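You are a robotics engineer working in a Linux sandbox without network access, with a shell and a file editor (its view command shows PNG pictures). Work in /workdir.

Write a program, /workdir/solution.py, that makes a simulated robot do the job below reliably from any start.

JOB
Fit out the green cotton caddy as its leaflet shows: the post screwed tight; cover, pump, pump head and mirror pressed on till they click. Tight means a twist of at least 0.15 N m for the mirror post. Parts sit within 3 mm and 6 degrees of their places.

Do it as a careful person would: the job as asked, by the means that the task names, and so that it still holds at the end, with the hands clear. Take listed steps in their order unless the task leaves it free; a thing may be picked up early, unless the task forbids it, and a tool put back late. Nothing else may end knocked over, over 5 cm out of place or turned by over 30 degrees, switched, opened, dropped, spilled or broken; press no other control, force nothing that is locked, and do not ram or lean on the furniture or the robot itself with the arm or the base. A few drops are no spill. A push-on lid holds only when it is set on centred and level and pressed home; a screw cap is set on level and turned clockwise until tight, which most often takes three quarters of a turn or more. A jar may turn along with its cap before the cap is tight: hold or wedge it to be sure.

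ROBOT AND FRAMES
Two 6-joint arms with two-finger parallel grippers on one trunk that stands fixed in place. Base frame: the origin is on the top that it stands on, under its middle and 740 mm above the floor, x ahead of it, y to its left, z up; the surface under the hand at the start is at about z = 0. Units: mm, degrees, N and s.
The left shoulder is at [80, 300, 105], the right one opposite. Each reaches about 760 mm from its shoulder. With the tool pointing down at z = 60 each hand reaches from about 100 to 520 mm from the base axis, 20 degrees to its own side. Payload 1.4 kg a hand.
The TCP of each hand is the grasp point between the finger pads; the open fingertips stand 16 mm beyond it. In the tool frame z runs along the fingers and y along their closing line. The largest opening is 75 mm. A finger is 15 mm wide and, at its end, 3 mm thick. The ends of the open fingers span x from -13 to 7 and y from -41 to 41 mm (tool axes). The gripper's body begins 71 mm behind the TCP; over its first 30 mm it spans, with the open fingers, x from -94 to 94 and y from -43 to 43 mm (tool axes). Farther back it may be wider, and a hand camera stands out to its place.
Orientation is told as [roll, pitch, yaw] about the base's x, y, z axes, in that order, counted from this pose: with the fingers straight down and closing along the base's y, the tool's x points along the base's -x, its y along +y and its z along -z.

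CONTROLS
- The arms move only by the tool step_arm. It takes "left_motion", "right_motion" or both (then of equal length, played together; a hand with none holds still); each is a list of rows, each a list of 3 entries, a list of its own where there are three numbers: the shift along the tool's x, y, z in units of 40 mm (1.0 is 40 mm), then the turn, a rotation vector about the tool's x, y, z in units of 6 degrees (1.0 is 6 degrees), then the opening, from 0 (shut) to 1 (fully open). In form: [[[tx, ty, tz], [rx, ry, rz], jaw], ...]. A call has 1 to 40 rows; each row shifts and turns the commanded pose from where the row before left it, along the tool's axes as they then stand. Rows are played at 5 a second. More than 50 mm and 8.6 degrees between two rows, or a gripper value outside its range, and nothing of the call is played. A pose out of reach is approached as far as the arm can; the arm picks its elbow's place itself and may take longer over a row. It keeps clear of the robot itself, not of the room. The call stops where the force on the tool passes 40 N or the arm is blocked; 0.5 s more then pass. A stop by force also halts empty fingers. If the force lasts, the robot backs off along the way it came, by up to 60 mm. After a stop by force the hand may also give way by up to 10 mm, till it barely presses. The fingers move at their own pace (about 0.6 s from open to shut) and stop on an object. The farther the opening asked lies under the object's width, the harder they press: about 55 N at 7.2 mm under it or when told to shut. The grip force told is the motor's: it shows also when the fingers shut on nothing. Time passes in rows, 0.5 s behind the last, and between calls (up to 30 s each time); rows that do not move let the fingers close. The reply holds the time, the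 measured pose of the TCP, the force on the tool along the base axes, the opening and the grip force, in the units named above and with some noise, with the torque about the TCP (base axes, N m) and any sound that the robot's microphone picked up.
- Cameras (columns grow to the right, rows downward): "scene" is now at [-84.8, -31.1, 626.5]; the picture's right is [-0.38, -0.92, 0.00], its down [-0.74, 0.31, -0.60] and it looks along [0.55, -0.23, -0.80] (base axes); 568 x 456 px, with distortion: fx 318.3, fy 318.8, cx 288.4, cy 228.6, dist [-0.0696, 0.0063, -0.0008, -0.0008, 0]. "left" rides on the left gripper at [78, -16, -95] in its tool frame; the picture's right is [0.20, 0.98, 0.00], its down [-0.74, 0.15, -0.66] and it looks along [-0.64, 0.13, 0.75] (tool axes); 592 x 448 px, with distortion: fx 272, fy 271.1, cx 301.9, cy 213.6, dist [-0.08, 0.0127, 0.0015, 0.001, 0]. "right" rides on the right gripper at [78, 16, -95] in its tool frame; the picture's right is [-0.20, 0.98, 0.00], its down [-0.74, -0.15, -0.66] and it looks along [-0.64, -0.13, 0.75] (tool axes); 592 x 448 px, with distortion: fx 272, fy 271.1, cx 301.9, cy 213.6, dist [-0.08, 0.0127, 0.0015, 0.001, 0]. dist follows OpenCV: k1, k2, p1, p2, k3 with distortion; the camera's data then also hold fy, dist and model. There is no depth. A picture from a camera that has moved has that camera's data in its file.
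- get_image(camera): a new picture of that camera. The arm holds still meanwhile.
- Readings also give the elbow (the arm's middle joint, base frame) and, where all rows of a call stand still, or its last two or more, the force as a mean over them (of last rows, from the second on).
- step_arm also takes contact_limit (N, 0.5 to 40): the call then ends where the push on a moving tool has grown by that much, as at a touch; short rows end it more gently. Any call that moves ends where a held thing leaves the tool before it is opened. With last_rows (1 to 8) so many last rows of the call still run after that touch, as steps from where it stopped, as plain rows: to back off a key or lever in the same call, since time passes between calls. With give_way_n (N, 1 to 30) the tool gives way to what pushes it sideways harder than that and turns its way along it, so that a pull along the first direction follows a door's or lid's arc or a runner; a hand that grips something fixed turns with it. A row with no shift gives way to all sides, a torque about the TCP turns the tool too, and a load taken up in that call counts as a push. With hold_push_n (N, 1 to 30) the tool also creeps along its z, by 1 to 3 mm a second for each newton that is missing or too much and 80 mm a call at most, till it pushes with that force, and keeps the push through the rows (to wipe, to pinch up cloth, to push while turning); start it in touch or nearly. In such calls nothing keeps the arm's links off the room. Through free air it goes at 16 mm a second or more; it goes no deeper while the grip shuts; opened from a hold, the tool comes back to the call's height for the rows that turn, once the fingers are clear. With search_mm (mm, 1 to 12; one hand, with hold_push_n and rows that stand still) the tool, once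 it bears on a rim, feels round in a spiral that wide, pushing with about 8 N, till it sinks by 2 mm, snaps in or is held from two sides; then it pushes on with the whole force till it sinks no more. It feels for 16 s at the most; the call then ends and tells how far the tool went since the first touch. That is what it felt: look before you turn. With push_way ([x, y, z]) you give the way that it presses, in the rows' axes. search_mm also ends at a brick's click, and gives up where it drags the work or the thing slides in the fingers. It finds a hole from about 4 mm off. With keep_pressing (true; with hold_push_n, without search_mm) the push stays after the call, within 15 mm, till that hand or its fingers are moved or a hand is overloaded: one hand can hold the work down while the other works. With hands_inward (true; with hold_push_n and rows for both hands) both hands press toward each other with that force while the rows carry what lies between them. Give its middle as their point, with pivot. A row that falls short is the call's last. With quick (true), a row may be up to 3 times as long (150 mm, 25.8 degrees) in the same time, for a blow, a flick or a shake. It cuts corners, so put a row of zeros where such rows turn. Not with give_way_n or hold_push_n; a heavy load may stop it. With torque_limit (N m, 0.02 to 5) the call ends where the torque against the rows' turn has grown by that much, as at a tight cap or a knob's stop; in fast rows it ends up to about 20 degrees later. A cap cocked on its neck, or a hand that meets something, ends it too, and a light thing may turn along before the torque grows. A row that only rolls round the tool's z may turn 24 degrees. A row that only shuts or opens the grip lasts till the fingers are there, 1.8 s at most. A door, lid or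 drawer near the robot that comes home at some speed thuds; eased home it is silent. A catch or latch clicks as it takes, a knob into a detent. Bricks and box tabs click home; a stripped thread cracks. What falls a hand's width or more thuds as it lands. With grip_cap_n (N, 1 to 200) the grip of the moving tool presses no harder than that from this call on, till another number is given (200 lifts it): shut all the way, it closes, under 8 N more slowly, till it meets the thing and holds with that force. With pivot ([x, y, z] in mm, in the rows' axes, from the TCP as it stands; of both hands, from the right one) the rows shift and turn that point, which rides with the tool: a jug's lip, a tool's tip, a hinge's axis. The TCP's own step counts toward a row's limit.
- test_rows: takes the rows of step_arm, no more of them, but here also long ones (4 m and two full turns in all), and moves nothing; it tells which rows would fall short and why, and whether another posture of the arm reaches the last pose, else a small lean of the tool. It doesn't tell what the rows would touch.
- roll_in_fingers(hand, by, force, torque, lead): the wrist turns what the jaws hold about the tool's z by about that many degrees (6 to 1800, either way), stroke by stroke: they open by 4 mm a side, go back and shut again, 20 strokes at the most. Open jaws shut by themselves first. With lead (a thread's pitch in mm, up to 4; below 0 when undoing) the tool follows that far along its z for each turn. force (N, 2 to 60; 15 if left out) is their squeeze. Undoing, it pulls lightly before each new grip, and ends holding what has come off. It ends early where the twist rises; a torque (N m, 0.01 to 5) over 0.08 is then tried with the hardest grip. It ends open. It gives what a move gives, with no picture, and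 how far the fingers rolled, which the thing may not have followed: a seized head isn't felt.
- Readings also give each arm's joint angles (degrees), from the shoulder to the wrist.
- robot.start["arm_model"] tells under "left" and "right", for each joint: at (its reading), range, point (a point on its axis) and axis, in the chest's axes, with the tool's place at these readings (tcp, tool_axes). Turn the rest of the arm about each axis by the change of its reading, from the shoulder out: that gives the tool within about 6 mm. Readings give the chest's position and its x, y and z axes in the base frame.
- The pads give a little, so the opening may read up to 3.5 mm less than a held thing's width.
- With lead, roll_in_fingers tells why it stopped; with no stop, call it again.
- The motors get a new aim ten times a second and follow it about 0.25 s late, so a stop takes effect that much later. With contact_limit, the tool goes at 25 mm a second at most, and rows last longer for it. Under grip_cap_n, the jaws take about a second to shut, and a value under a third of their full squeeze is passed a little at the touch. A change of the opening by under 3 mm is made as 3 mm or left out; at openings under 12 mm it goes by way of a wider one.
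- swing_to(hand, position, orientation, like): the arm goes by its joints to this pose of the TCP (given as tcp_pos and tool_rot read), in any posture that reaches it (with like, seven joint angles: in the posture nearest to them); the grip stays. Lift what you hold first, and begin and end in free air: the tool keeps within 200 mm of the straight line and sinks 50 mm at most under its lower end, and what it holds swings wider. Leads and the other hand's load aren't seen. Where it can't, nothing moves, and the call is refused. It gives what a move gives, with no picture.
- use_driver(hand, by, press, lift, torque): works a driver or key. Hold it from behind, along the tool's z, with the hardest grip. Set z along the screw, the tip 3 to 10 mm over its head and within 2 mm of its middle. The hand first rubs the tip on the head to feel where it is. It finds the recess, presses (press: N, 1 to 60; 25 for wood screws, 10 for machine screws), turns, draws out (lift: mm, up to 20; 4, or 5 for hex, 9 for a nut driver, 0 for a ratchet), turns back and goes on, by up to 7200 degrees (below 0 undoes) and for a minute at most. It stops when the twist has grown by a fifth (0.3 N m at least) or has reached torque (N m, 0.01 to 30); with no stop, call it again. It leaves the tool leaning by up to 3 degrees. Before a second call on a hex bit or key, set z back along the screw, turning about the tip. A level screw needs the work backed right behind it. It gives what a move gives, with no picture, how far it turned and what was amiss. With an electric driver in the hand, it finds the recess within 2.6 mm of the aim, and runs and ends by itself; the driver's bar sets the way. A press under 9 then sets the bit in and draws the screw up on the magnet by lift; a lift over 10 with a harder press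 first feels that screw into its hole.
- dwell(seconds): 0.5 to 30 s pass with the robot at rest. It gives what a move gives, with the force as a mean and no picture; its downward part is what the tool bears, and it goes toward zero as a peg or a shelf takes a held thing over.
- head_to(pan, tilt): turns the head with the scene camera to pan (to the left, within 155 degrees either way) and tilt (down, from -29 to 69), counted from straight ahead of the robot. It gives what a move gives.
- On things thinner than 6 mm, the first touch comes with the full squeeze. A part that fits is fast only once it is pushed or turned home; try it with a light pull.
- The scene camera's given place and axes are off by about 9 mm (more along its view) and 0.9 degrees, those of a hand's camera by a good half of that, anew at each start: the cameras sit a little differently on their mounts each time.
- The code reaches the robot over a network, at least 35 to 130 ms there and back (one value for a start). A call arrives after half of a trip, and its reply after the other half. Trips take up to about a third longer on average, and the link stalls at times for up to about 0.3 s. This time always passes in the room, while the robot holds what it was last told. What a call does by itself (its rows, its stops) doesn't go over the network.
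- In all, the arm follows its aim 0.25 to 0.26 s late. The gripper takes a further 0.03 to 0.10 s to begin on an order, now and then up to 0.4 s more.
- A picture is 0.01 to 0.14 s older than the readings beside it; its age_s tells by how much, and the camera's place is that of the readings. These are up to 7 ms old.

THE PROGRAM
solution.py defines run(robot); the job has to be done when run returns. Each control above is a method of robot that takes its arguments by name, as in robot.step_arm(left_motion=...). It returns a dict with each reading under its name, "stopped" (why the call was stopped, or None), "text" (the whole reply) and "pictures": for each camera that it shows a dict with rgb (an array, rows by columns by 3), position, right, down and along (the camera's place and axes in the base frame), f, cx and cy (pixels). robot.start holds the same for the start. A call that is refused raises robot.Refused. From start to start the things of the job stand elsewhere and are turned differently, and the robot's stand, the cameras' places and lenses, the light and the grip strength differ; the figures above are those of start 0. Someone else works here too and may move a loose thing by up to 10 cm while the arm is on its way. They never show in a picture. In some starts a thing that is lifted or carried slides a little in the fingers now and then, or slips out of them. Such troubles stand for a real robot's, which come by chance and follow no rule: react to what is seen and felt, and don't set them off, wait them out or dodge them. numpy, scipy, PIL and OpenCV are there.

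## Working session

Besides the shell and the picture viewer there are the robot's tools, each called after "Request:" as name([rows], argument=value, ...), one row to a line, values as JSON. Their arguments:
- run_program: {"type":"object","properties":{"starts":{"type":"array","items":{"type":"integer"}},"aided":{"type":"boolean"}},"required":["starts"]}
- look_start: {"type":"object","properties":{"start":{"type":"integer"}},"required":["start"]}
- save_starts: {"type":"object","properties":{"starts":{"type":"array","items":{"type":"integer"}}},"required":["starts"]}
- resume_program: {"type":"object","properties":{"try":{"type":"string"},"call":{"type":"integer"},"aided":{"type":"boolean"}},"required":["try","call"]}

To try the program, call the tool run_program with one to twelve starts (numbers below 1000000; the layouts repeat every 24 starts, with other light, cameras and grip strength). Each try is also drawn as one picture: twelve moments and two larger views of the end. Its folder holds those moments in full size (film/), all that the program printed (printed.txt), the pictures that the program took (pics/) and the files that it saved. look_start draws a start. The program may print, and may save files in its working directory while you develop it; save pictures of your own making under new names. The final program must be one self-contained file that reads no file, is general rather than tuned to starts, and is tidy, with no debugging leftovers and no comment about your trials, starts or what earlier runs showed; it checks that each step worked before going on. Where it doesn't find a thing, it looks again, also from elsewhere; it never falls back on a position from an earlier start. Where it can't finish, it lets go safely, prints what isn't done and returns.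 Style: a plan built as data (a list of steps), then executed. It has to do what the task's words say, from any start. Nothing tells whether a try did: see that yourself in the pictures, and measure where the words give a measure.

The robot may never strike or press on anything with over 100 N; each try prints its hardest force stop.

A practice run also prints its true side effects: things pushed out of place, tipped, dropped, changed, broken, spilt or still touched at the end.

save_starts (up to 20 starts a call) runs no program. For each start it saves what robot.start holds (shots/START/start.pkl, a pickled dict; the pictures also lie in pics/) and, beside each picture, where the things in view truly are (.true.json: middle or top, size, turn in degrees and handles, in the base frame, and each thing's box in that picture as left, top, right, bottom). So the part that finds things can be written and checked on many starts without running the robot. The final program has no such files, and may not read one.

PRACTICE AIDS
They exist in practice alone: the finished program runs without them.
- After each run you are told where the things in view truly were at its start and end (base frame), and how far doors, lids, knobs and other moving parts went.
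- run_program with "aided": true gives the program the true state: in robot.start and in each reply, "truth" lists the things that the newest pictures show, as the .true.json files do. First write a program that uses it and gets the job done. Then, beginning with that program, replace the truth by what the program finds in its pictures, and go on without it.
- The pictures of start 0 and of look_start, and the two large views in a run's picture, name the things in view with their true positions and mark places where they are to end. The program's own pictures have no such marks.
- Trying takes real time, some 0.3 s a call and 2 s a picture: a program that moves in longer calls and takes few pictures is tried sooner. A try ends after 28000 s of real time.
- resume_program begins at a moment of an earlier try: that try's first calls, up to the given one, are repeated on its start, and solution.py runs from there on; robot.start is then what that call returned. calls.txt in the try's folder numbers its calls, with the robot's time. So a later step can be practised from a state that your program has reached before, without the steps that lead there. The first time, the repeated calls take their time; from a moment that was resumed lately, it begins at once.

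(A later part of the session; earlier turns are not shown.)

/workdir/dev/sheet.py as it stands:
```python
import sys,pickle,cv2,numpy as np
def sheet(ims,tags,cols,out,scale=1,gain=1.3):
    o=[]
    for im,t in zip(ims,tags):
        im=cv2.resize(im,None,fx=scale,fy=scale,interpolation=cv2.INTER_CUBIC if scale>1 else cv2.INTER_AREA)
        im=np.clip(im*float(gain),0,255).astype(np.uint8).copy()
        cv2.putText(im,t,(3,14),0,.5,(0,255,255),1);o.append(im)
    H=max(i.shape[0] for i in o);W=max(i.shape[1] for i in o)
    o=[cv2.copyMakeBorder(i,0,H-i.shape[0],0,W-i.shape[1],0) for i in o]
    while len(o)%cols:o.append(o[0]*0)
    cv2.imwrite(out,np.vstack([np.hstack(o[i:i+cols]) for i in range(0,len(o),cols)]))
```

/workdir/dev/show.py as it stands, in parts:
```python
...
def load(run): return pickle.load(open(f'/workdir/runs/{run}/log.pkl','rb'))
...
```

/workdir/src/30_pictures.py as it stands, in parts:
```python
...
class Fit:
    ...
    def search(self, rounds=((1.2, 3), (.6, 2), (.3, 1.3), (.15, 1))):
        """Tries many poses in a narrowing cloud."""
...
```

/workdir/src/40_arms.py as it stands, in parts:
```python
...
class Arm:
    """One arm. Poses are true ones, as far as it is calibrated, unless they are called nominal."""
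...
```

```bash
cd /workdir; cat dev/hooks.py dev/x3.py dev/resume.py dev/sub.py dev/show.py dev/lib.py dev/dims.py dev/ba.py dev/t4.py dev/build.sh; ls runs | tail -30; ls runs/016_start4; du -sh runs
```

```text
# ---- development hooks
import pickle,time as _time,traceback
np.set_printoptions(precision=1,suppress=True,linewidth=220)
OUT=open('out.txt','w');LOG=dict(calls=[],fits=[],pics=[]);STATE=dict(truth={},t=0,n=0)
def log(*a): print('[%d %.0f]'%(STATE['n'],STATE['t']),*a,file=OUT,flush=True)
class Spy:
    def __init__(s,r):
        s.r=r;s.start=r.start;s.Refused=r.Refused;s.note(r.start)
    def note(s,rd):
        seen={}
        for t in rd.get('truth',[]) or []:
            seen.setdefault(t['name'],[]).append(t)
        for n,l in seen.items():
            old=STATE['truth'].get(n)
            if old and len(old)==len(l)==1 and abs(np.array(old[0]['centre'])-l[0]['centre']).max()>1.5 and not STATE.get('quiet')==n:log('   TRUTH',n,old[0]['centre'],'->',l[0]['centre'],'yaw',l[0]['yaw'],'tilt',l[0]['tilt'])
            if not old or len(l)>=len(old):STATE['truth'][n]=l
        STATE['last']=rd.get('truth')
    def __getattr__(s,name):
        def f(**k):
            rd=getattr(s.r,name)(**k);STATE['t']=rd.get('t',STATE['t']);STATE['n']+=name!='test_rows'
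            if name=='get_image':
                s.note(rd);d=rd['pictures'][k['camera']];d['id']=len(LOG['pics']);LOG['pics'].append(dict(data=dict(d,rgb=cv2.imencode('.png',d['rgb'])[1]),truth=rd.get('truth'),n=STATE['n']))
            else:
                LOG['calls'].append(dict(name=name,k=k,n=STATE['n'],rd={a:b for a,b in rd.items() if a not in('pictures','truth')}))
                extra=[l for l in rd['text'].split('\n') if not l.startswith(('t:','left_','right_','chest','head pan','truth')) and 'joints allow' not in l]
                if (extra or rd.get('stopped')) and name!='test_rows':log('   SAYS',name,rd.get('stopped'),' | '.join(extra)[:400])
            return rd
        return f
_refine=Fit.refine
def _logged(self,*a,**k):
    m=_refine(self,*a,**k);name=next((n for n,s in SHAPES.items() if s is self.shape),'hand')
    LOG['fits'].append(dict(name=name,n=STATE['n'],match=tuple(m),guess=self.about@self.local,about=self.about,basis=self.basis,floor=self.floor,pics=[dict(id=p.data.get('id'),camera=p.camera,gain=p.gain,blockers=p.blockers.astype(np.float32),tool=getattr(p,'tool',None)) for p in self.pictures]))
    return m
Fit.refine=_logged
def truth_world(job):
    tp=true_poses([t for l in STATE['truth'].values() for t in l]);return tp
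def aided_survey(job):
    tp=truth_world(job);C=dict(tp)['caddy'];E=STATE['E']=job.room.poses['caddy']@inv(C);k=0
    for n,T in tp:
        if n=='pads':k+=1;n='pads %d'%k
        if n!='caddy':job.room.poses[n]=E@T
    a,b=job.room.poses['pump'][:2,3],job.room.poses['mirror'][:2,3]
    job.room.poses['rack']=pose((*a,0),(0,0,np.degrees(np.arctan2(*(b-a)[::-1]))))@pose((78,0,0))
    log('gauge',twist(E))
import base64,zlib
def snapshot(job,k):
    st=dict(k=k,n=STATE['n'],job={a:b for a,b in job.__dict__.items() if a not in('robot','arms','room')},room=job.room.__dict__,
      arms={s:{a:b for a,b in A.__dict__.items() if a not in('robot','reply')} for s,A in job.arms.items()},state={a:b for a,b in STATE.items()})
    LOG.setdefault('snaps',{})[k]=pickle.dumps(st);log('SNAP',k)
def restore(robot):
    if 'arm_model' in robot.start and robot.start.get('t',0)==0 or 'RESUME' not in globals():return None,0
    snaps=[pickle.loads(s) for s in pickle.loads(zlib.decompress(base64.b64decode(RESUME)))]
    st=min(snaps,key=lambda s:abs(s['state']['t']-robot.start['t']));assert abs(st['state']['t']-robot.start['t'])<3,(st['state']['t'],robot.start['t'])
    job=Job.__new__(Job);job.__dict__.update(st['job']);job.robot=robot;job.room=Room();job.room.__dict__.update(st['room']);job.arms={}
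    for s,d in st['arms'].items():
        A=job.arms[s]=Arm.__new__(Arm);A.__dict__.update(d);A.robot=robot;A.clicked=False;A.reply=robot.start
    STATE.update(st['state']);return job,st['k']
def run(robot):
    t0=_time.time()
    try: main(Spy(robot))
    except Exception: log(traceback.format_exc());print(traceback.format_exc()[-600:])
    finally: log('real s',round(_time.time()-t0));pickle.dump(LOG,open('log.pkl','wb'))
EXP=dict(strokes=7,force=[15,15,15,15,25,50],last=15)
def main(robot):
    job,first=restore(robot)
    if job is None:
        job=Job(robot);job.stand_clear();job.find_caddy();aided_survey(job)
        for arm in job.arms.values():
            log(arm.side,'misfits',job.calibrate(arm))
    for k,step in list(enumerate(PLAN))[first:EXP['last']]:
        STATE['quiet']=[a for a,v in NAMES.items() if v==kind(step.part)][0]
        snapshot(job,k)
        try: job.do(step)
        except Trouble as e:
            log('TROUBLE',e);job.overview();log([(t['name'],t['centre'],t['tilt']) for t in STATE['last'] if NAMES.get(t['name'])==kind(step.part)])
            if 'no hand' not in str(e): print(e);return
            continue
        tp=true_poses(STATE['last']);C=dict(tp).get('caddy')
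        if C is not None: log('  true',[(twist(inv(C)@T)[:3],t['tilt']) for (n,T),t in zip(tp,[t for t in STATE['last'] if t['name'] in NAMES]) if n==kind(step.part)])
    snapshot(job,k+1)
    for arm in job.arms.values():job.park(arm)
# resume.py run:k [run:k ...]: appends the snapshots to solution.py and prints the calls to resume from
import sys,pickle,zlib,base64
S=[]
for a in sys.argv[1:]:
    r,k=a.split(':');s=pickle.load(open(f'/workdir/runs/{r}/log.pkl','rb'))['snaps'][int(k)];S.append(s);print(r,'call',pickle.loads(s)['n'])
open('/workdir/solution.py','a').write('\nRESUME=%r\n'%base64.b64encode(zlib.compress(pickle.dumps(S))))
def sub(f,a,b,n=1):
    f='/workdir/'+f;s=open(f).read(); assert a in s,(f,a); open(f,'w').write(s.replace(a,b,n))
def between(f,a,b,new):
    f='/workdir/'+f;s=open(f).read();i=s.index(a);j=s.index(b,i) if b else len(s);open(f,'w').write(s[:i]+new+s[j:])
# show.py run call[:name] ... : the fits of those calls drawn on their pictures
from lib import *
def load(run): return pickle.load(open(f'/workdir/runs/{run}/log.pkl','rb'))
def pic(L,d):
    P=L['pics'][d['id']];p=Picture(dict(P['data'],rgb=cv2.imdecode(P['data']['rgb'],1)),d['camera'],d['gain']);p.blockers=d['blockers'].astype(float);p.tool=d['tool'];p.truth=P['truth'];return p
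def mosaic(ims,cols,out):
    h=max(i.shape[0] for i in ims);w=max(i.shape[1] for i in ims);M=np.zeros((h*((len(ims)+cols-1)//cols),w*cols,3),np.uint8)
    for k,i in enumerate(ims):M[k//cols*h:k//cols*h+i.shape[0],k%cols*w:k%cols*w+i.shape[1]]=i
    cv2.imwrite('/workdir/v/'+out,M)
if __name__=='__main__':
    L=load(sys.argv[1]);ims=[];size=640 if len(sys.argv)<7 else 440
    for a in sys.argv[2:]:
        n,*nm=a.split(':');F={f['name']:f for f in L['fits'] if f['n']==int(n) and (not nm or f['name'] in nm)}
        if not F:
            P=next(p for p in L['pics'] if p['n']==int(n));im=cv2.imdecode(P['data']['rgb'],1)[:,:,::-1];im=im[::-1,::-1] if im.shape[1]==592 else im
            im=cv2.resize(im,None,fx=size/592,fy=size/592)
        else:
            f=list(F.values())[-1];p=pic(L,f['pics'][0])
            if len(F)>1:p.blockers=p.blockers[:10]
            im=draw(p,[(SHAPES[k],g['match'][0]) for k,g in F.items()],3,25 if nm else 0,size)
        im=np.ascontiguousarray(im);cv2.putText(im,a,(4,14),0,.5,(0,255,255));ims.append(im)
    mosaic(ims,2 if len(ims)<5 else 3,'s.png')
import glob,pickle,sys,time
for _f in sorted(glob.glob('/workdir/src/*.py'))+['/workdir/dev/dims.py']: exec(compile(open(_f).read(),_f,'exec'))
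from sheet import sheet
np.set_printoptions(precision=2,suppress=True,linewidth=200)
def camT(d):
    u,_,v=np.linalg.svd(np.array([d['right'],d['down'],d['along']]).T);return pose(d['position'],u@v)
def draw(p,items,scale=3,pad=25,size=None):
    im=cv2.resize(np.clip(p.rgb[:,:,::-1]*1.15,0,255).astype(np.uint8),None,fx=scale,fy=scale,interpolation=cv2.INTER_CUBIC);U=[]
    for sh,T in items:
        w=p.edges(sh,T);ok=p.unblocked(w.points,T);U.append(w.pixels[ok])
        for u,o in zip(w.pixels[ok],w.outline[ok]):cv2.circle(im,tuple(((u+.5)*scale).astype(int)),1,(0,0,255) if o else (255,255,0),-1)
    U=np.vstack(U)
    if len(U) and pad:
        a=np.maximum(0,(U.min(0)-pad)*scale).astype(int);b=((U.max(0)+pad)*scale).astype(int);im=im[a[1]:b[1],a[0]:b[0]]
    if size:
        k=size/max(im.shape[:2]);im=cv2.resize(im,None,fx=k,fy=k,interpolation=cv2.INTER_AREA)
    return im[::-1,::-1].copy() if p.rgb.shape[1]==592 else im
DIM=dict(
 caddy=dict(H=17.1,W=43.,rc=13.,wh=16.3,fl=4.,tx=-97.,tr=29.8,px=-28.,pr=27.8,bx=34.,bw=20.8,hx=79.2,hy=-28.,hr=6.05,lx=114.2,lw=7.,lh=2.3,sx=99.5,sy=14.,sr=3.,sz=32.),
 dish=dict(r=26.,h=13.,ri=23.,fl=3.,hr=3.6),
 post=dict(fr=12.,fz=12.,sr=4.8,k0=68.,k1=87.,kr=11.,pr=3.,h=97.),
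 bottle=dict(w=20.,rc=2.,z=58.,nr=10.5,h=69.,hr=5.),
 pot=dict(r=27.,z=30.,sr=24.5,h=40.,ri=22.),
 tube=dict(r=29.,h=78.,ri=27.,fl=3.),
 pads=dict(r=25.,h=30.),
 bundle=dict(r=19.5,br=20.5,b0=18.,b1=54.,h=72.),
 pump=dict(tr=2.,c0=40.,c1=54.,cr=14.5,nr=6.,n1=59.,sr=3.5,h=69.),
 cover=dict(r=27.,h=54.),
 head=dict(nr=8.5,z=10.,r=17.,h=21.),
 lid=dict(pr=26.,z0=7.,z1=13.,r=29.,kr=9.,h=28.),
 spatula=dict(w=6.2,t=1.6,z0=58.,z1=66.,z2=80.,pw=9.,tw=5.,h=88.),
 brush=dict(r=5.5,f0=60.,f1=76.,fr=6.5,r1=7.,zm=96.,rm=11.5,z2=103.,r2=9.5,r3=5.,h=107.),
 mirror=dict(sr=7.,z=17.,c=48.,r=32.,t=4.5,g=28.5),
)
def make(n,d):
    class D:pass
    g=D();g.__dict__.update(d);NO=(False,False)
    if n=='caddy':return Shape(block(0,g.H,135,g.W,'green',g.rc),drum(g.fl,g.H,g.tr,'green',at=(g.tx,0),bore=True),drum(g.fl,g.H,g.pr,'green',at=(g.px,0),bore=True),block(g.fl,g.H,g.bw,g.bw,'green',at=(g.bx,0),bore=True),
        drum(g.fl,g.H,g.hr,'green',at=(g.hx,g.hy),bore=True,rims=(False,True)),block(g.fl,g.H,g.lw,g.lh,'green',at=(g.lx,g.hy),bore=True,rims=(False,True)),drum(g.H,g.sz,g.sr,'brass',at=(g.sx,g.sy)))
    if n=='dish':return Shape(drum(0,g.h,g.r,'pink'),drum(g.fl,g.h,g.ri,'pink',bore=True))
    if n=='post':return Shape(drum(0,g.fz,g.fr,'brass'),drum(g.fz,g.k0,g.sr,'brass'),drum(g.k0,g.k1,g.kr,'brass'),drum(g.k1,g.h,g.pr,'brass'))
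    if n=='bottle':return Shape(block(0,g.z,g.w,g.w,'amber',g.rc),drum(g.z,g.h,g.nr,'amber'),drum(g.z,g.h,g.hr,'amber',bore=True,rims=(False,True)))
    if n=='pot':return Shape(drum(0,g.z,g.r,'wood'),drum(g.z,g.h,g.sr,'wood'),drum(3,g.h,g.ri,'wood',bore=True))
    if n=='tube':return Shape(drum(0,g.h,g.r,'clear'))
    if n=='pads':return Shape(drum(0,g.h,g.r,'cotton'))
    if n=='bundle':return Shape(drum(0,g.b0,g.r,'cotton',rims=(True,False)),drum(g.b0,g.b1,g.br,'blue'),drum(g.b1,g.h,g.r,'cotton',rims=(False,True)))
    if n=='pump':return Shape(drum(0,g.c0,g.tr,'white'),drum(g.c0,g.c1,g.cr,'white'),drum(g.c1,g.n1,g.nr,'white'),drum(g.n1,g.h,g.sr,'white'))
    if n=='cover':return Shape(drum(0,g.h,g.r,'clear'))
    if n=='head':return Shape(drum(0,g.z,g.nr,'black'),drum(g.z,g.h,g.r,'black'))
    if n=='lid':return Shape(drum(0,g.z0,g.pr,'wood'),drum(g.z0,g.z1,g.r,'wood'),drum(g.z1,g.h,g.kr,'wood'))
    if n=='spatula':
        c=[(z,w,g.t,.5,0,0) for z,w in((0,g.w),(g.z0,g.w),(g.z1,g.pw),(g.z2,g.pw),(g.h,g.tw))]
        return Shape(*[Solid(a,b,'orange',rims=(a is c[0],b is c[-1])) for a,b in zip(c,c[1:])])
    if n=='brush':return Shape(drum(0,g.f0,g.r,'purple'),drum(g.f0,g.f1,g.fr,'brass'),drum(g.f1,g.zm,g.r1,'tan',g.rm,rims=NO),drum(g.zm,g.z2,g.rm,'tan',g.r2,rims=NO),drum(g.z2,g.h,g.r2,'tan',g.r3,rims=NO))
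    if n=='mirror':
        F=pose((0,0,g.c))@spin(0,90)
        return Shape(drum(0,g.z,g.sr,'black',rims=(True,False)),drum(-g.t,g.t,g.r,'black',frame=F),drum(-g.t-.5,g.t+.5,g.g,'glass',frame=F))
NAMES={'caddy base':'caddy','ring dish':'dish','pad tube':'tube','bud pot':'pot','toner bottle':'bottle','cotton pad stack':'pads','cotton bud bundle':'bundle','tube lid':'lid','face brush':'brush','cream spatula':'spatula','mirror post':'post','toner pump':'pump','bud cover':'cover','pump head':'head','swivel mirror':'mirror'}
def true_poses(truth):
    o=[]
    for t in truth:
        if t['name'] in NAMES:
            n=NAMES[t['name']];o.append((n,pose((*t['centre'][:2],t['foot_top_z'][0]),(0,0,t['yaw']))))
    return o
# joint adjustment of shape dimensions, part poses and cameras
from lib import *
import scipy.sparse as sp, scipy.sparse.linalg as sla
KNOWN=dict(caddy=dict(W=43,sz=32),dish=dict(r=26,h=13),post=dict(fr=12,h=97),bottle=dict(w=20,h=69),pot=dict(r=27,h=40),tube=dict(r=29,h=78),pads=dict(r=25,h=30),bundle=dict(h=72,br=20.5),pump=dict(cr=14.5,h=69),cover=dict(r=27,h=54),head=dict(r=17,h=21),lid=dict(r=29,h=28),spatula=dict(pw=9,h=88),brush=dict(rm=11.5,h=107),mirror=dict(r=32,c=48,sr=7))
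def adjust(views,objs,dim,rounds=4,sdim=2.,sknown=.5):
    """views: dict(p=Picture,sd=camera sd,items=[obj keys],block=planes); objs: key->dict(n,T,sd,floor)"""
    keys=[(n,k) for n in dim for k in dim[n]];d0={k:dim[k[0]][k[1]] for k in keys};col={k:i for i,k in enumerate(keys)};N=len(keys)
    for o in objs.values():o['c']=N;N+=6;o.setdefault('x',np.zeros(6))
    for v in views:v['c']=N;N+=6;v.setdefault('x',np.zeros(6))
    for rnd in range(rounds):
        SH={n:make(n,d) for n,d in dim.items()};SP={(n,k):make(n,{**dim[n],k:dim[n][k]+1e-4}) for n,k in keys}
        H=np.zeros((N,N));b=np.zeros(N);stat={}
        for v in views:
            p=Picture(v['data'],v['T']@untwist(v['x']),v.get('gain'));v['gain']=p.gain
            for key in v['items']:
                o=objs[key];n=o['n'];T=o['T']@untwist(o['x'])
                p.blockers=np.vstack([v['block']]+[SH[objs[k]['n']].opaque@inv(objs[k]['T']) for k in v['others'] if k!=key])
                e=p.edges(SH[n],T,4);ok=p.unblocked(e.points,T)&(moved(T,e.points)[:,2]>o['floor'])
                if ok.sum()<15:continue
                cols=[];J=[]
                for k in dim[n]:
                    e2=p.edges(SP[n,k],T,4)
                    if len(e2.pixels)!=len(e.pixels):break
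                    J.append(((e2.pixels-e.pixels)*e.normals).sum(1)[ok]/1e-4);cols.append(col[n,k])
                else:
                    e=keep(e,ok)
                    for i,d in enumerate(np.eye(6)*1e-3):
                        J.append(((p.project(e.points,T@untwist(d))-e.pixels)*e.normals).sum(1)/1e-3);cols.append(o['c']+i)
                        J.append(((p.project(e.points,p.camera@inv(untwist(d))@inv(p.camera)@T)-e.pixels)*e.normals).sum(1)/1e-3);cols.append(v['c']+i)
                    J=np.array(J);pl,st=p.peaks(e,5);sg=[2.5,1.8,1.3,1,.8,.7,.7,.7][rnd+v.get('skip',0)]
                    pull=st*np.exp(-.5*(pl/sg)**2);tot=pull.sum(0)+.15;w=pull.sum(0)/tot;r=(pull*pl).sum(0)/tot
                    H[np.ix_(cols,cols)]+=(J*w)@J.T;b[cols]+=J@r;stat.setdefault(n,[]).append((st*np.exp(-.5*(pl/.9)**2)).max(0).mean())
        for k in keys:
            kn=KNOWN.get(k[0],{}).get(k[1]);s=sknown if kn else sdim;H[col[k],col[k]]+=4/s**2;b[col[k]]+=4/s**2*((kn or d0[k])-dim[k[0]][k[1]])
        for o in list(objs.values())+views:
            i=o['c']+np.arange(6);w=1/np.maximum(o['sd'],1e-3)**2;H[i,i]+=w;b[i]-=w*o['x']
        d=np.linalg.solve(H,b)*(1.3 if rnd<rounds-1 else 1)
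        for k in keys:dim[k[0]][k[1]]+=d[col[k]]
        for o in list(objs.values())+views:o['x']=o['x']+d[o['c']:o['c']+6]
        print(rnd,{n:round(float(np.mean(s)),2) for n,s in stat.items()},flush=True)
    for n in dim:print(' %s=dict(%s),'%(n,','.join('%s=%.1f'%kv for kv in dim[n].items())))
if __name__=='__main__':
    V=pickle.load(open('dev/views.pkl','rb'));SH={n:make(n,d) for n,d in DIM.items()};HAND=hand_shape(75);objs={};views=[]
    for v in V[:265:3]+V[265:]:
        try:p=Picture(v['pic'],v['T'])
        except Trouble: continue
        tp=true_poses(v['truth']);tool=v['T']@inv(v['M']);it=[];ot=[];p.blockers=HAND.planes@inv(tool)
        for i,(n,T) in enumerate(tp):
            rack=T[2,3]>1;sq=n in('bottle','mirror','spatula','caddy')
            objs.setdefault((v['start'],i),dict(n=n,T=T,sd=np.array([.3,.3,.3*rack,rack,rack,.3*sq]),floor=46 if rack else -1));ot.append((v['start'],i))
            e=p.edges(SH[n],T)
            if norm(p.eye(T))<(450 if n=='caddy' else 350) and p.unblocked(e.points,T).mean()>.4:it.append((v['start'],i))
        views.append(dict(data=v['pic'],T=v['T'],sd=np.array([2,2,2,.6,.6,.6]),items=it,others=ot,block=p.blockers))
    adjust(views,objs,DIM,7)
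    print(np.mean([twist(v['T']@untwist(v['x']))[:3]-v['T'][:3,3] for v in views],0))
    pickle.dump((DIM,views,objs),open('dev/ba.pkl','wb'))
from lib import *
import json
class R: pass
tab={}
for i in range(20):
    r=R();r.start=pickle.load(open(f'shots/{i}/start.pkl','rb'));tp=true_poses(json.load(open(f'shots/{i}/pics/000_scene.true.json'))['things'])
    room=Room();k=0
    for n,T in tp:
        if n=='pads':k+=1;n='pads %d'%k
        room.poses[n]=T
    if 'pump' in room.poses and 'mirror' in room.poses:
        a,b=room.poses['pump'][:2,3],room.poses['mirror'][:2,3];room.poses['rack']=pose((*a,0),(0,0,np.degrees(np.arctan2(*(b-a)[::-1]))))@pose((78,0,0))
    arms=[Arm(r,h) for h in('right','left')];t=time.time()
    for st in PLAN:
        seat=pose(moved(room.poses[st.host],st.seat),(0,0,heading(room.poses['caddy'])))
        if st.part not in room.poses:txt='?'
        else:
            c=choose(room,arms,st.part,raised(seat,sh:=(st.rims[0]-14)*(st.finish=="slide")),st.rims[0]-sh)
            txt='--' if c is None else '%s%d:%.0f'%(c.arm.side[0],round(lean(c.grasp@DOWN)),c.cost)
        tab.setdefault(st.part,[]).append(txt);room.poses[st.part]=seat
print(time.time()-t)
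for n,l in tab.items():print('%-8s'%n,' '.join('%-6s'%x for x in l))
#!/bin/bash
# build.sh [extra dev file]: solution.py = sources (+ hooks + the dev file)
cd /workdir
if [ -z "$1" ]; then cat src/*.py > solution.py; else
 { cat src/*.py; echo; echo 'true_run=globals().get("run")'; sed -n '/^NAMES=/,$p' dev/dims.py; cat dev/hooks.py "$@"; } > solution.py; fi
python -c "import ast;ast.parse(open('solution.py').read())"
002_start1
003_start0
004_start0
005_start2
006_start2
006_start3
007_start0
007_start3
007_start7
007_start9
008_start0
008_start2
009_start18
009_start8
010_start18
011_start18
012_start18
013_start18
014_start18
015_start18
016_start0
016_start1
016_start2
016_start3
016_start4
016_start5
calls.txt
film
film.png
log.pkl
out.txt
pics
printed.txt
solution.py
1.3G	runs
```

View /workdir/start0/pics/000_scene.png

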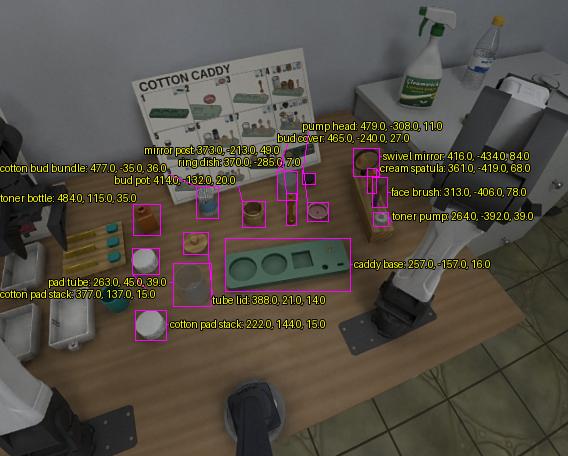

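```bash
cd /workdir; grep -v "turn \|push " runs/016_start4/out.txt | cut -c1-170 | sed -n '1,60p'; echo ...; tail -45 runs/016_start4/out.txt | cut -c1-200
```

```text
[8 13] gauge [ 8.9 -3.4  0.   0.   0.  -0.6]
[40 94] right misfits [0.3 1.  0.6 1.1 0.9 0.6 0.9 0.6 0.8 0.8]
[72 176] left misfits [0.7 1.2 0.7 0.3 0.6 1.2 0.7 1.4 1.  0.9]
[72 176] SNAP 0
[72 176] STEP dish right tilt 5 cost 2.8
[76 184]   part [-0.8  1.5 -0.6 -0.   0.   0. ] [0.7, 0.98, 203.0]
[78 186]   part [-0.   0.1 -0.2 -0.   0.   0. ] [0.7, 0.96, 219.0]
[80 188]   part [-0.   0.3  0.1 -0.   0.  -0. ] [0.68, 0.95, 244.0]
[80 188]   grasp off [ 0.3  0.  -0.7 -0.1  0.1  0.1]
[82 192]   width 50.6 18.3
[84 193]   held [-1.1 -0.5 -0.6 -0.1 -0.6  0. ] [0.6, 0.99, 280.0]
[86 195]   held [ 0.  -0.1 -0.1  0.4  0.6 -0. ] [0.57, 0.95, 283.0]
[86 195]   caddy [-1.3 -1.  -0.4  0.   0.2  0.3] [0.73, 0.99, 520.0]
[88 198]   held [-0.1  0.   0.3  0.1 -0.5 -0. ] [0.57, 0.94, 279.0]
[88 198]   caddy [-0.4  0.6  0.1  0.   0.1 -0.1] [0.69, 0.95, 571.0]
[88 198]   at 13 0 [-1.6 -0.1 16.1] bias [0. 0. 0.] [2.1 1.4 1.2]
[90 201]   held [ 0.1 -0.  -0.1  0.   0.  -0. ] [0.56, 0.91, 278.0]
[90 201]   caddy [ 0.3  0.8 -0.6  0.  -0.  -0.2] [0.64, 0.91, 624.0]
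[90 201]   at 13 1 [0.  0.1 6.7] bias [0.8 0.  0. ] [1.  0.4 0.8]
[91 203]   down [-0.5 -0.1  0.4] [ 0.3 -0.9  3.2]
[94 205]   held [ 0.1  0.  -0.2  0.1 -0.  -0. ] [0.54, 0.82, 278.0]
[94 205]   caddy [-0.4 -0.   0.3  0.   0.1  0.1] [0.63, 0.93, 638.0]
[94 205]   low [-0.8 -0.5  0.7]
[98 210]   caddy [ 0.4 -0.4  0.2  0.1 -0.  -0. ] [0.67, 0.86, 584.0]
[98 210]   seated [-0.5 -1.   0.5 -0.3 -0.1 -0. ] [0.64, 0.83, 246.0]
[98 210]   true [(array([98.4, 11.3, 19. ]), 0)]
[98 210] SNAP 1
[98 210] STEP post right tilt 0 cost 1.9
[103 216]   part [ 0.7  0.9 -0.1  0.   0.   0. ] [0.59, 1.0, 174.0]
[105 218]   part [ 0.4 -0.1 -0.3 -0.  -0.   0. ] [0.61, 1.0, 186.0]
[107 220]   part [-0.1  0.4 -0.3 -0.  -0.   0. ] [0.6, 0.88, 226.0]
[107 220]   grasp off [ 1.5  0.5 -0.4 -0.1  0.1 -0. ]
[109 224]   width 21.4 29.7
[111 225]   held [-0.8 -0.6  0.1 -0.1  0.1  0. ] [0.59, 0.83, 206.0]
[113 229]   held [-0.4 -0.   0.4 -0.1  0.  -0. ] [0.57, 0.71, 207.0]
[113 229]   caddy [ 1.2 -1.3  0.5 -0.1 -0.2  0. ] [0.76, 0.95, 278.0]
[115 231]   held [-0.3 -0.2  0.4 -0.2  0.2  0. ] [0.53, 0.7, 203.0]
[115 231]   caddy [-0.3  0.9  0.1 -0.  -0.1 -0. ] [0.75, 0.97, 267.0]
[115 231]   at 10 0 [-2.3 -0.5 11.2] bias [0. 0. 0.] [3.3 2.  1.9]
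[117 234]   held [ 0.   0.1 -0.2 -0.1  0.4 -0. ] [0.6, 0.7, 176.0]
[117 234]   caddy [ 0.3  1.1 -0.  -0.  -0.  -0.3] [0.75, 0.9, 273.0]
[117 234]   at 10 1 [-0.1  0.3  2.5] bias [ 0.8 -0.   0. ] [2.6 1.5 2.2]
[118 236]   down [-0.2  0.5  2.4] [3.9 5.4 5.2]
[120 236]   held [ 0.3  0.2 -0.2 -0.2 -0.2 -0. ] [0.56, 0.72, 177.0]
[120 236]   caddy [ 0.2 -0.3 -0.1 -0.  -0.   0.1] [0.75, 0.86, 276.0]
[120 236]   low [-0.1  0.6  2.5]
[125 252]   holding 30 [-0.5 -0.4 11.2]
[199 440]   caddy [ 0.8  0.2 -0.1 -0.   0.  -0.1] [0.74, 0.92, 391.0]
[199 440]   seated [ 0.4  0.4 -1.5 -0.1  0.1  0. ] [0.6, 0.96, 155.0]
[199 440]   true [(array([98.2, 12.3, 23. ]), 0)]
[199 440] SNAP 2
[199 440] STEP pot left tilt 10 cost 3.7
[206 458]   part [-3.8 -1.3 -0.8  0.1  0.  -0. ] [0.65, 0.96, 307.0]
[208 459]   part [-0.1  1.   0.5  0.1  0.   0. ] [0.64, 0.88, 365.0]
[210 462]   part [ 0.7 -0.2 -0.1  0.1  0.1 -0. ] [0.65, 0.82, 396.0]
[210 462]   grasp off [-0.8 -0.4  1.2  0.1  0.1  0.1]
[212 465]   width 52.8 22.6
[214 466]   held [-0.2  0.5  0.1 -0.1 -0.1  0. ] [0.63, 0.76, 392.0]
[216 469]   held [ 0.  -0.  -0.   0.1  0.1 -0. ] [0.59, 0.51, 393.0]
[216 469]   caddy [-0.3 -0.1  0.4  0.4 -0.2  0.2] [0.66, 0.96, 546.0]
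...
[533 878]   at 15 0 [ 0.3 -0.6 17.1] bias [0. 0. 0.] [ 1.4 -1.2  2.5]
[535 881]   held [ 0.7  0.1  1.1 -0.   0.7  0.1] [0.75, 0.82, 87.0]
[535 881]   caddy [-0.3  0.2 -0.4 -0.  -0.1 -0.1] [0.7, 0.62, 224.0]
[535 881]   at 15 1 [ 1.3 -1.8  9.2] bias [-0.3  0.5  0. ] [ 0.9 -0.6  5.6]
[536 882]   down [ 1.8 -2.3  9.2] [0.3 1.9 9.4]
[537 884]   push 3 [ 1.6 -2.1  9.1] [-0.4 -1.2 11.3]
[539 885]   held [ 0.5  0.   1.2 -0.1  0.   0.1] [0.75, 0.81, 89.0]
[539 885]   caddy [ 0.3  0.7 -0.   0.   0.1 -0.1] [0.66, 0.64, 228.0]
[539 885]   low [ 1.3 -1.4  8.2]
[543 890]    TRUTH face brush [214.0, -128.0, 57.0] -> [214.0, -125.0, 57.0] yaw -56.0 tilt 4
[543 890]   caddy [ 0.9  0.2 -0.   0.1 -0.1 -0.1] [0.68, 0.57, 215.0]
[543 890]   seated [-0.  -1.4  1.  -2.3  0.9 -1.1] [0.73, 1.0, 80.0]
[543 890]   true [(array([103.5, -28.3,  15. ]), 19)]
[543 890] SNAP 14
[543 890] STEP mirror right tilt 15 cost 5.1
[548 898]   part [ 0.7  1.8 -1.2  0.1 -0.   0.5] [0.4, 0.76, 279.0]
[550 899]   part [-0.9  0.4 -1.2  0.  -0.   0. ] [0.39, 0.76, 294.0]
[552 902]   part [-1.4 -0.2  0.8  0.  -0.   0.2] [0.38, 0.51, 339.0]
[552 902]   grasp off [ 1.6 -0.9  1.4  0.2 -0.2  0.1]
[554 905]   width 8.2 46.8
[556 906]   held [-1.  -0.9  1.6 -0.7  0.2  0.1] [0.39, 0.44, 185.0]
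[558 910]   held [-0.7 -0.3  1.5  0.1 -0.1 -0.1] [0.49, 0.59, 187.0]
[558 910]   host [ 0.2  0.6 -0.3 -0.4 -0.1  0. ] [0.63, 0.97, 150.0]
[560 912]   held [-0.5 -0.2  1.7 -0.2 -0.3 -0.3] [0.42, 0.55, 188.0]
[560 912]   host [-0.6  0.2 -0.1 -0.4  0.1  0. ] [0.7, 0.96, 134.0]
[560 912]   at 10 0 [-0.3 -0.9 12.5] bias [0. 0. 0.] [3.  1.7 3. ]
[562 915]   held [-0.5 -0.2  1.  -0.1  0.4 -0.1] [0.42, 0.54, 190.0]
[562 915]   host [-0.1 -0.  -0.1 -0.1 -0.1  0. ] [0.7, 0.97, 133.0]
[562 915]   at 10 1 [ 1.7 -0.1  4.8] bias [0.1 1.1 0. ] [2.9 0.6 3.7]
[563 916]   down [ 2.3 -1.1  4.8] [3.  3.3 5.6]
[564 918]   push 8 [ 1.9 -1.3  4.4] [ 1.1  1.5 11.5]
[565 919]   push 12 [ 2.3 -1.5  4.4] [-0.9  0.9 14.1]
[566 920]   push 16 [ 2.1 -1.6  4. ] [-0.8  0.  18.5]
[567 921]   push 20 [ 1.8 -1.9  1.8] [ 0.8  1.1 21.8]
[568 923]   push 25 [ 0.7 -2.7  0.2] [ 0.3  0.9 24.4]
[569 924]   push 30 [ 0.8 -3.5  0. ] [ 1.2  0.5 30.6]
[570 925]   push 35 [ 0.  -3.9 -0.4] [-1.2 -0.2 31.4]
[572 926]   held [ 0.1  0.1 -0.1  0.2 -0.   0. ] [0.41, 0.5, 192.0]
[572 926]   host [ 0.3  0.6 -0.1 -0.  -0.1  0. ] [0.72, 0.95, 133.0]
[572 926]   low [ 1.6 -0.2  5.2]
[574 930]    SAYS step_arm None heard: thud
[576 931]   seated [-0.4  1.7 -1.3  1.9 -0.5  0.1] [0.25, 0.0, 240.0]
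[576 931]   true [(array([233.2, -37.8,  -3. ]), 92)]
[576 931] SNAP 15
[580 942] real s 818
```

```bash
cd /workdir/dev; python show.py 016_start4 548:mirror 552:mirror 558:mirror 562
```

```text
(no output)
```

View /workdir/v/s.png

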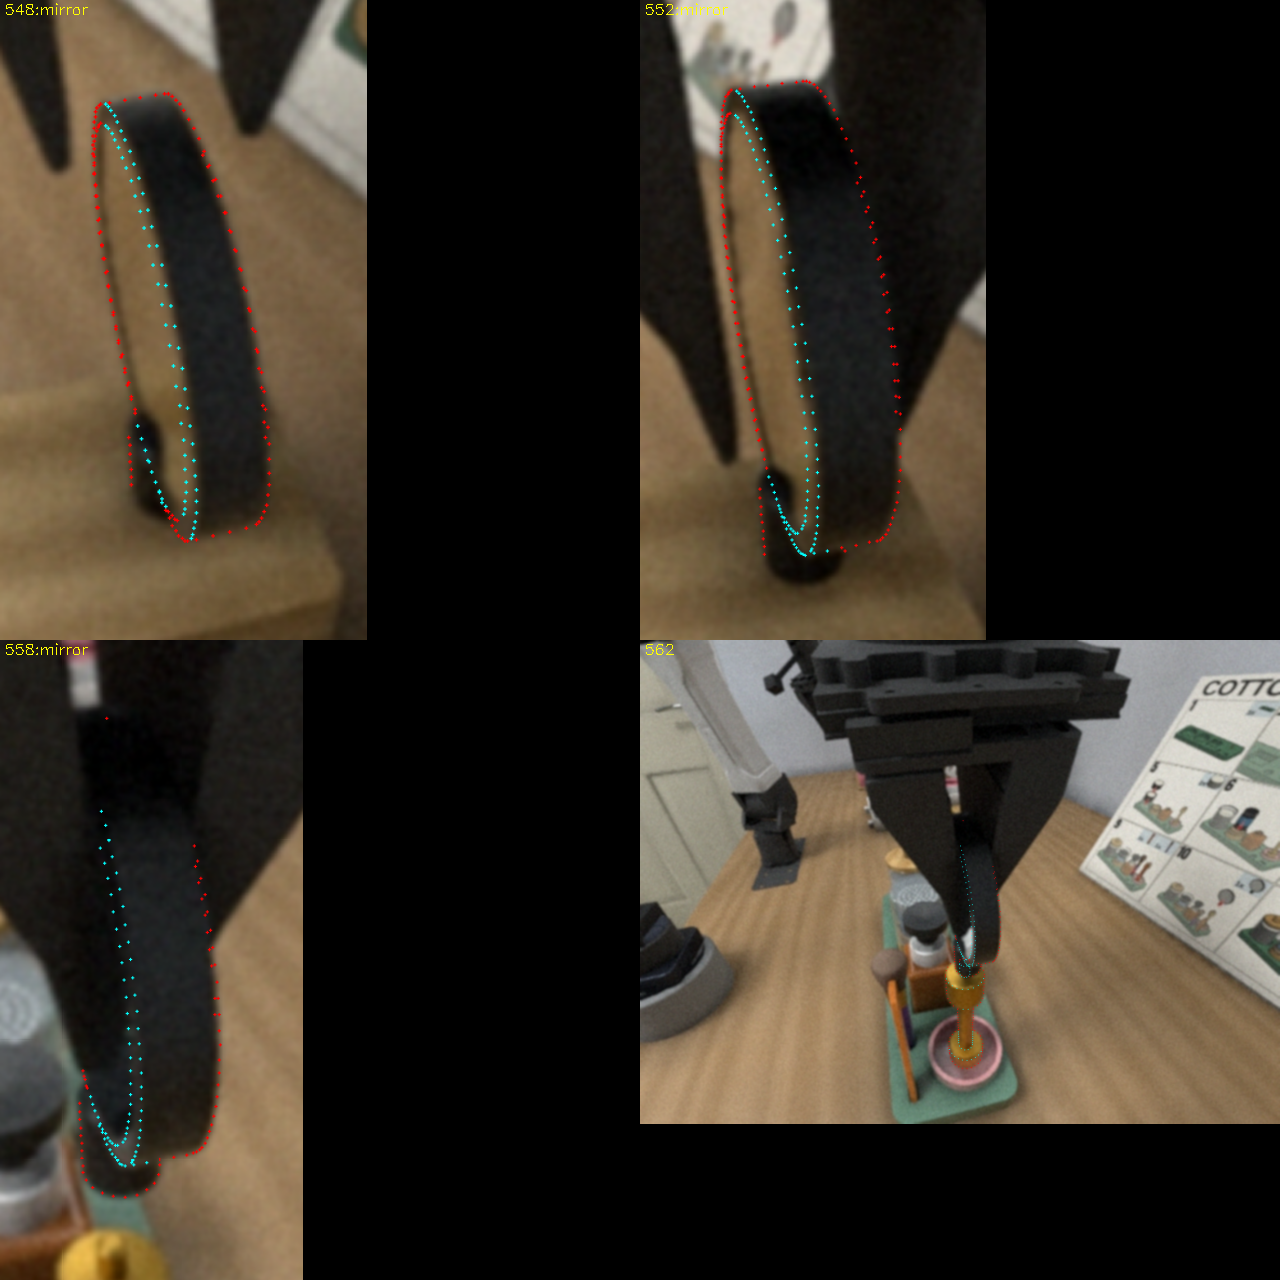

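```bash
cd /workdir; cat > dev/tab.py <<'E'
# tab.py RUN : per step, attempts at each rim, end heights and troubles
import sys,glob,re,collections
T=collections.OrderedDict();runs=sorted(glob.glob(f'/workdir/runs/{sys.argv[1]}_*'),key=lambda s:int(s.split('start')[1]))
for r in runs:
    cur=None;last={}
    for l in open(r+'/out.txt'):
        m=re.search(r'STEP (.*) (left|right) tilt (\d+)',l)
        if m:
            cur=T.setdefault(m[1],{});again=r in cur;cur[r]=cur.get(r,'')+('|' if again else '')+m[2][0]+m[3];last={}
        elif cur is not None:
            m=re.search(r'  at (\d+) (\d+) \[(.*?)\]',l)
            if m:
                if m[1] in last:cur[r]=cur[r][:cur[r].rindex(' ')]
                last[m[1]]=1;cur[r]+=' %s@%.0f'%(m[2],float(m[3].split()[2]))
            m=re.search(r'  low \[(.*?)\]',l)
            if m:cur[r]+=' z%.0f'%float(m[1].split()[2])
            if 'TROUBLE' in l:cur[r]+='!'
print(' '*8+''.join('%-18s'%r.split('_')[1] for r in runs))
for n,d in T.items():print('%-8s'%n+''.join('%-17s '%d.get(r,'') for r in runs))
E
python dev/tab.py 016; grep -h "TRUTH" runs/016_start*/out.txt | cut -c1-130 | head -20; cd dev; python -c "
from lib import *
class R:pass
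r=R();r.start=pickle.load(open('../shots/0/start.pkl','rb'));a=Arm(r,'left');print(a.bend,a.lengths,a.limits.tolist())"
```

```text
        start0            start1            start2            start3            start4            start5            
dish    r5 1@6 z1                           r5 1@6 z1         r5 1@5 z1         r5 1@7 z1                           
post    r0 1@4 z4                           r0 1@4 z3         r0 1@3 z3         r0 1@2 z2                           
pot     r5 1@6 z-0                          l5 1@8 z0         l10 1@7 z0        l10 1@3 z-0                         
bottle  l20 2@1 z-1                         l25!              l25 1@4 z-0       l20 1@2 z-0                         
tube    r10 1@6 z1                                            l10 1@8 z1        l10 1@5 z0                          
pads 1  l10 1@66 z59                                          l5 1@70 z62       l5 1@67 z58                         
pads 2  l10 1@36 z30                                          l5 1@39 z32       l5 1@36 z29                         
bundle  r15 1@28 z0                                           l10 1@31 z-1      l10 1@28 z-2                        
pump    r15 1@44 1@6 z1                                       r15 1@46 1@3 z2   r15 1@43 2@4 z2                     
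cover   r10 1@39 1@3 z-1                                      r10 1@40 1@5 z-1  r10 1@38 1@3 z-1                    
head    r10 1@6 z0                                            r5 3@6 z0         r10 1@6 z0                          
lid     l10 11@6!                                             l5 1@2 z1         l5 1@-2 z-1                         
brush                                                         r10 1@8 z0        r10 1@7 z0                          
spatula                                                       r25 3@16!         r25 1@9 z8                          
mirror                                                                          r15 1@5 z5                          
[376 650]    TRUTH face brush [291.0, -337.0, 78.0] -> [290.0, -332.0, 78.0] yaw -83.0 tilt 6
[536 846]    TRUTH face brush [220.0, -132.0, 57.0] -> [219.0, -128.0, 57.0] yaw -24.0 tilt 4
[538 848]    TRUTH face brush [219.0, -128.0, 57.0] -> [219.0, -126.0, 57.0] yaw -24.0 tilt 6
[543 890]    TRUTH face brush [214.0, -128.0, 57.0] -> [214.0, -125.0, 57.0] yaw -56.0 tilt 4
-13.760419254184555 [ 20.   264.06 252.25  74.01] [[-148.0, 173.0], [-88.0, 118.0], [2.0, 175.0], [-88.0, 88.0], [2.0, 178.0], [-118.0, 118.0]]
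```

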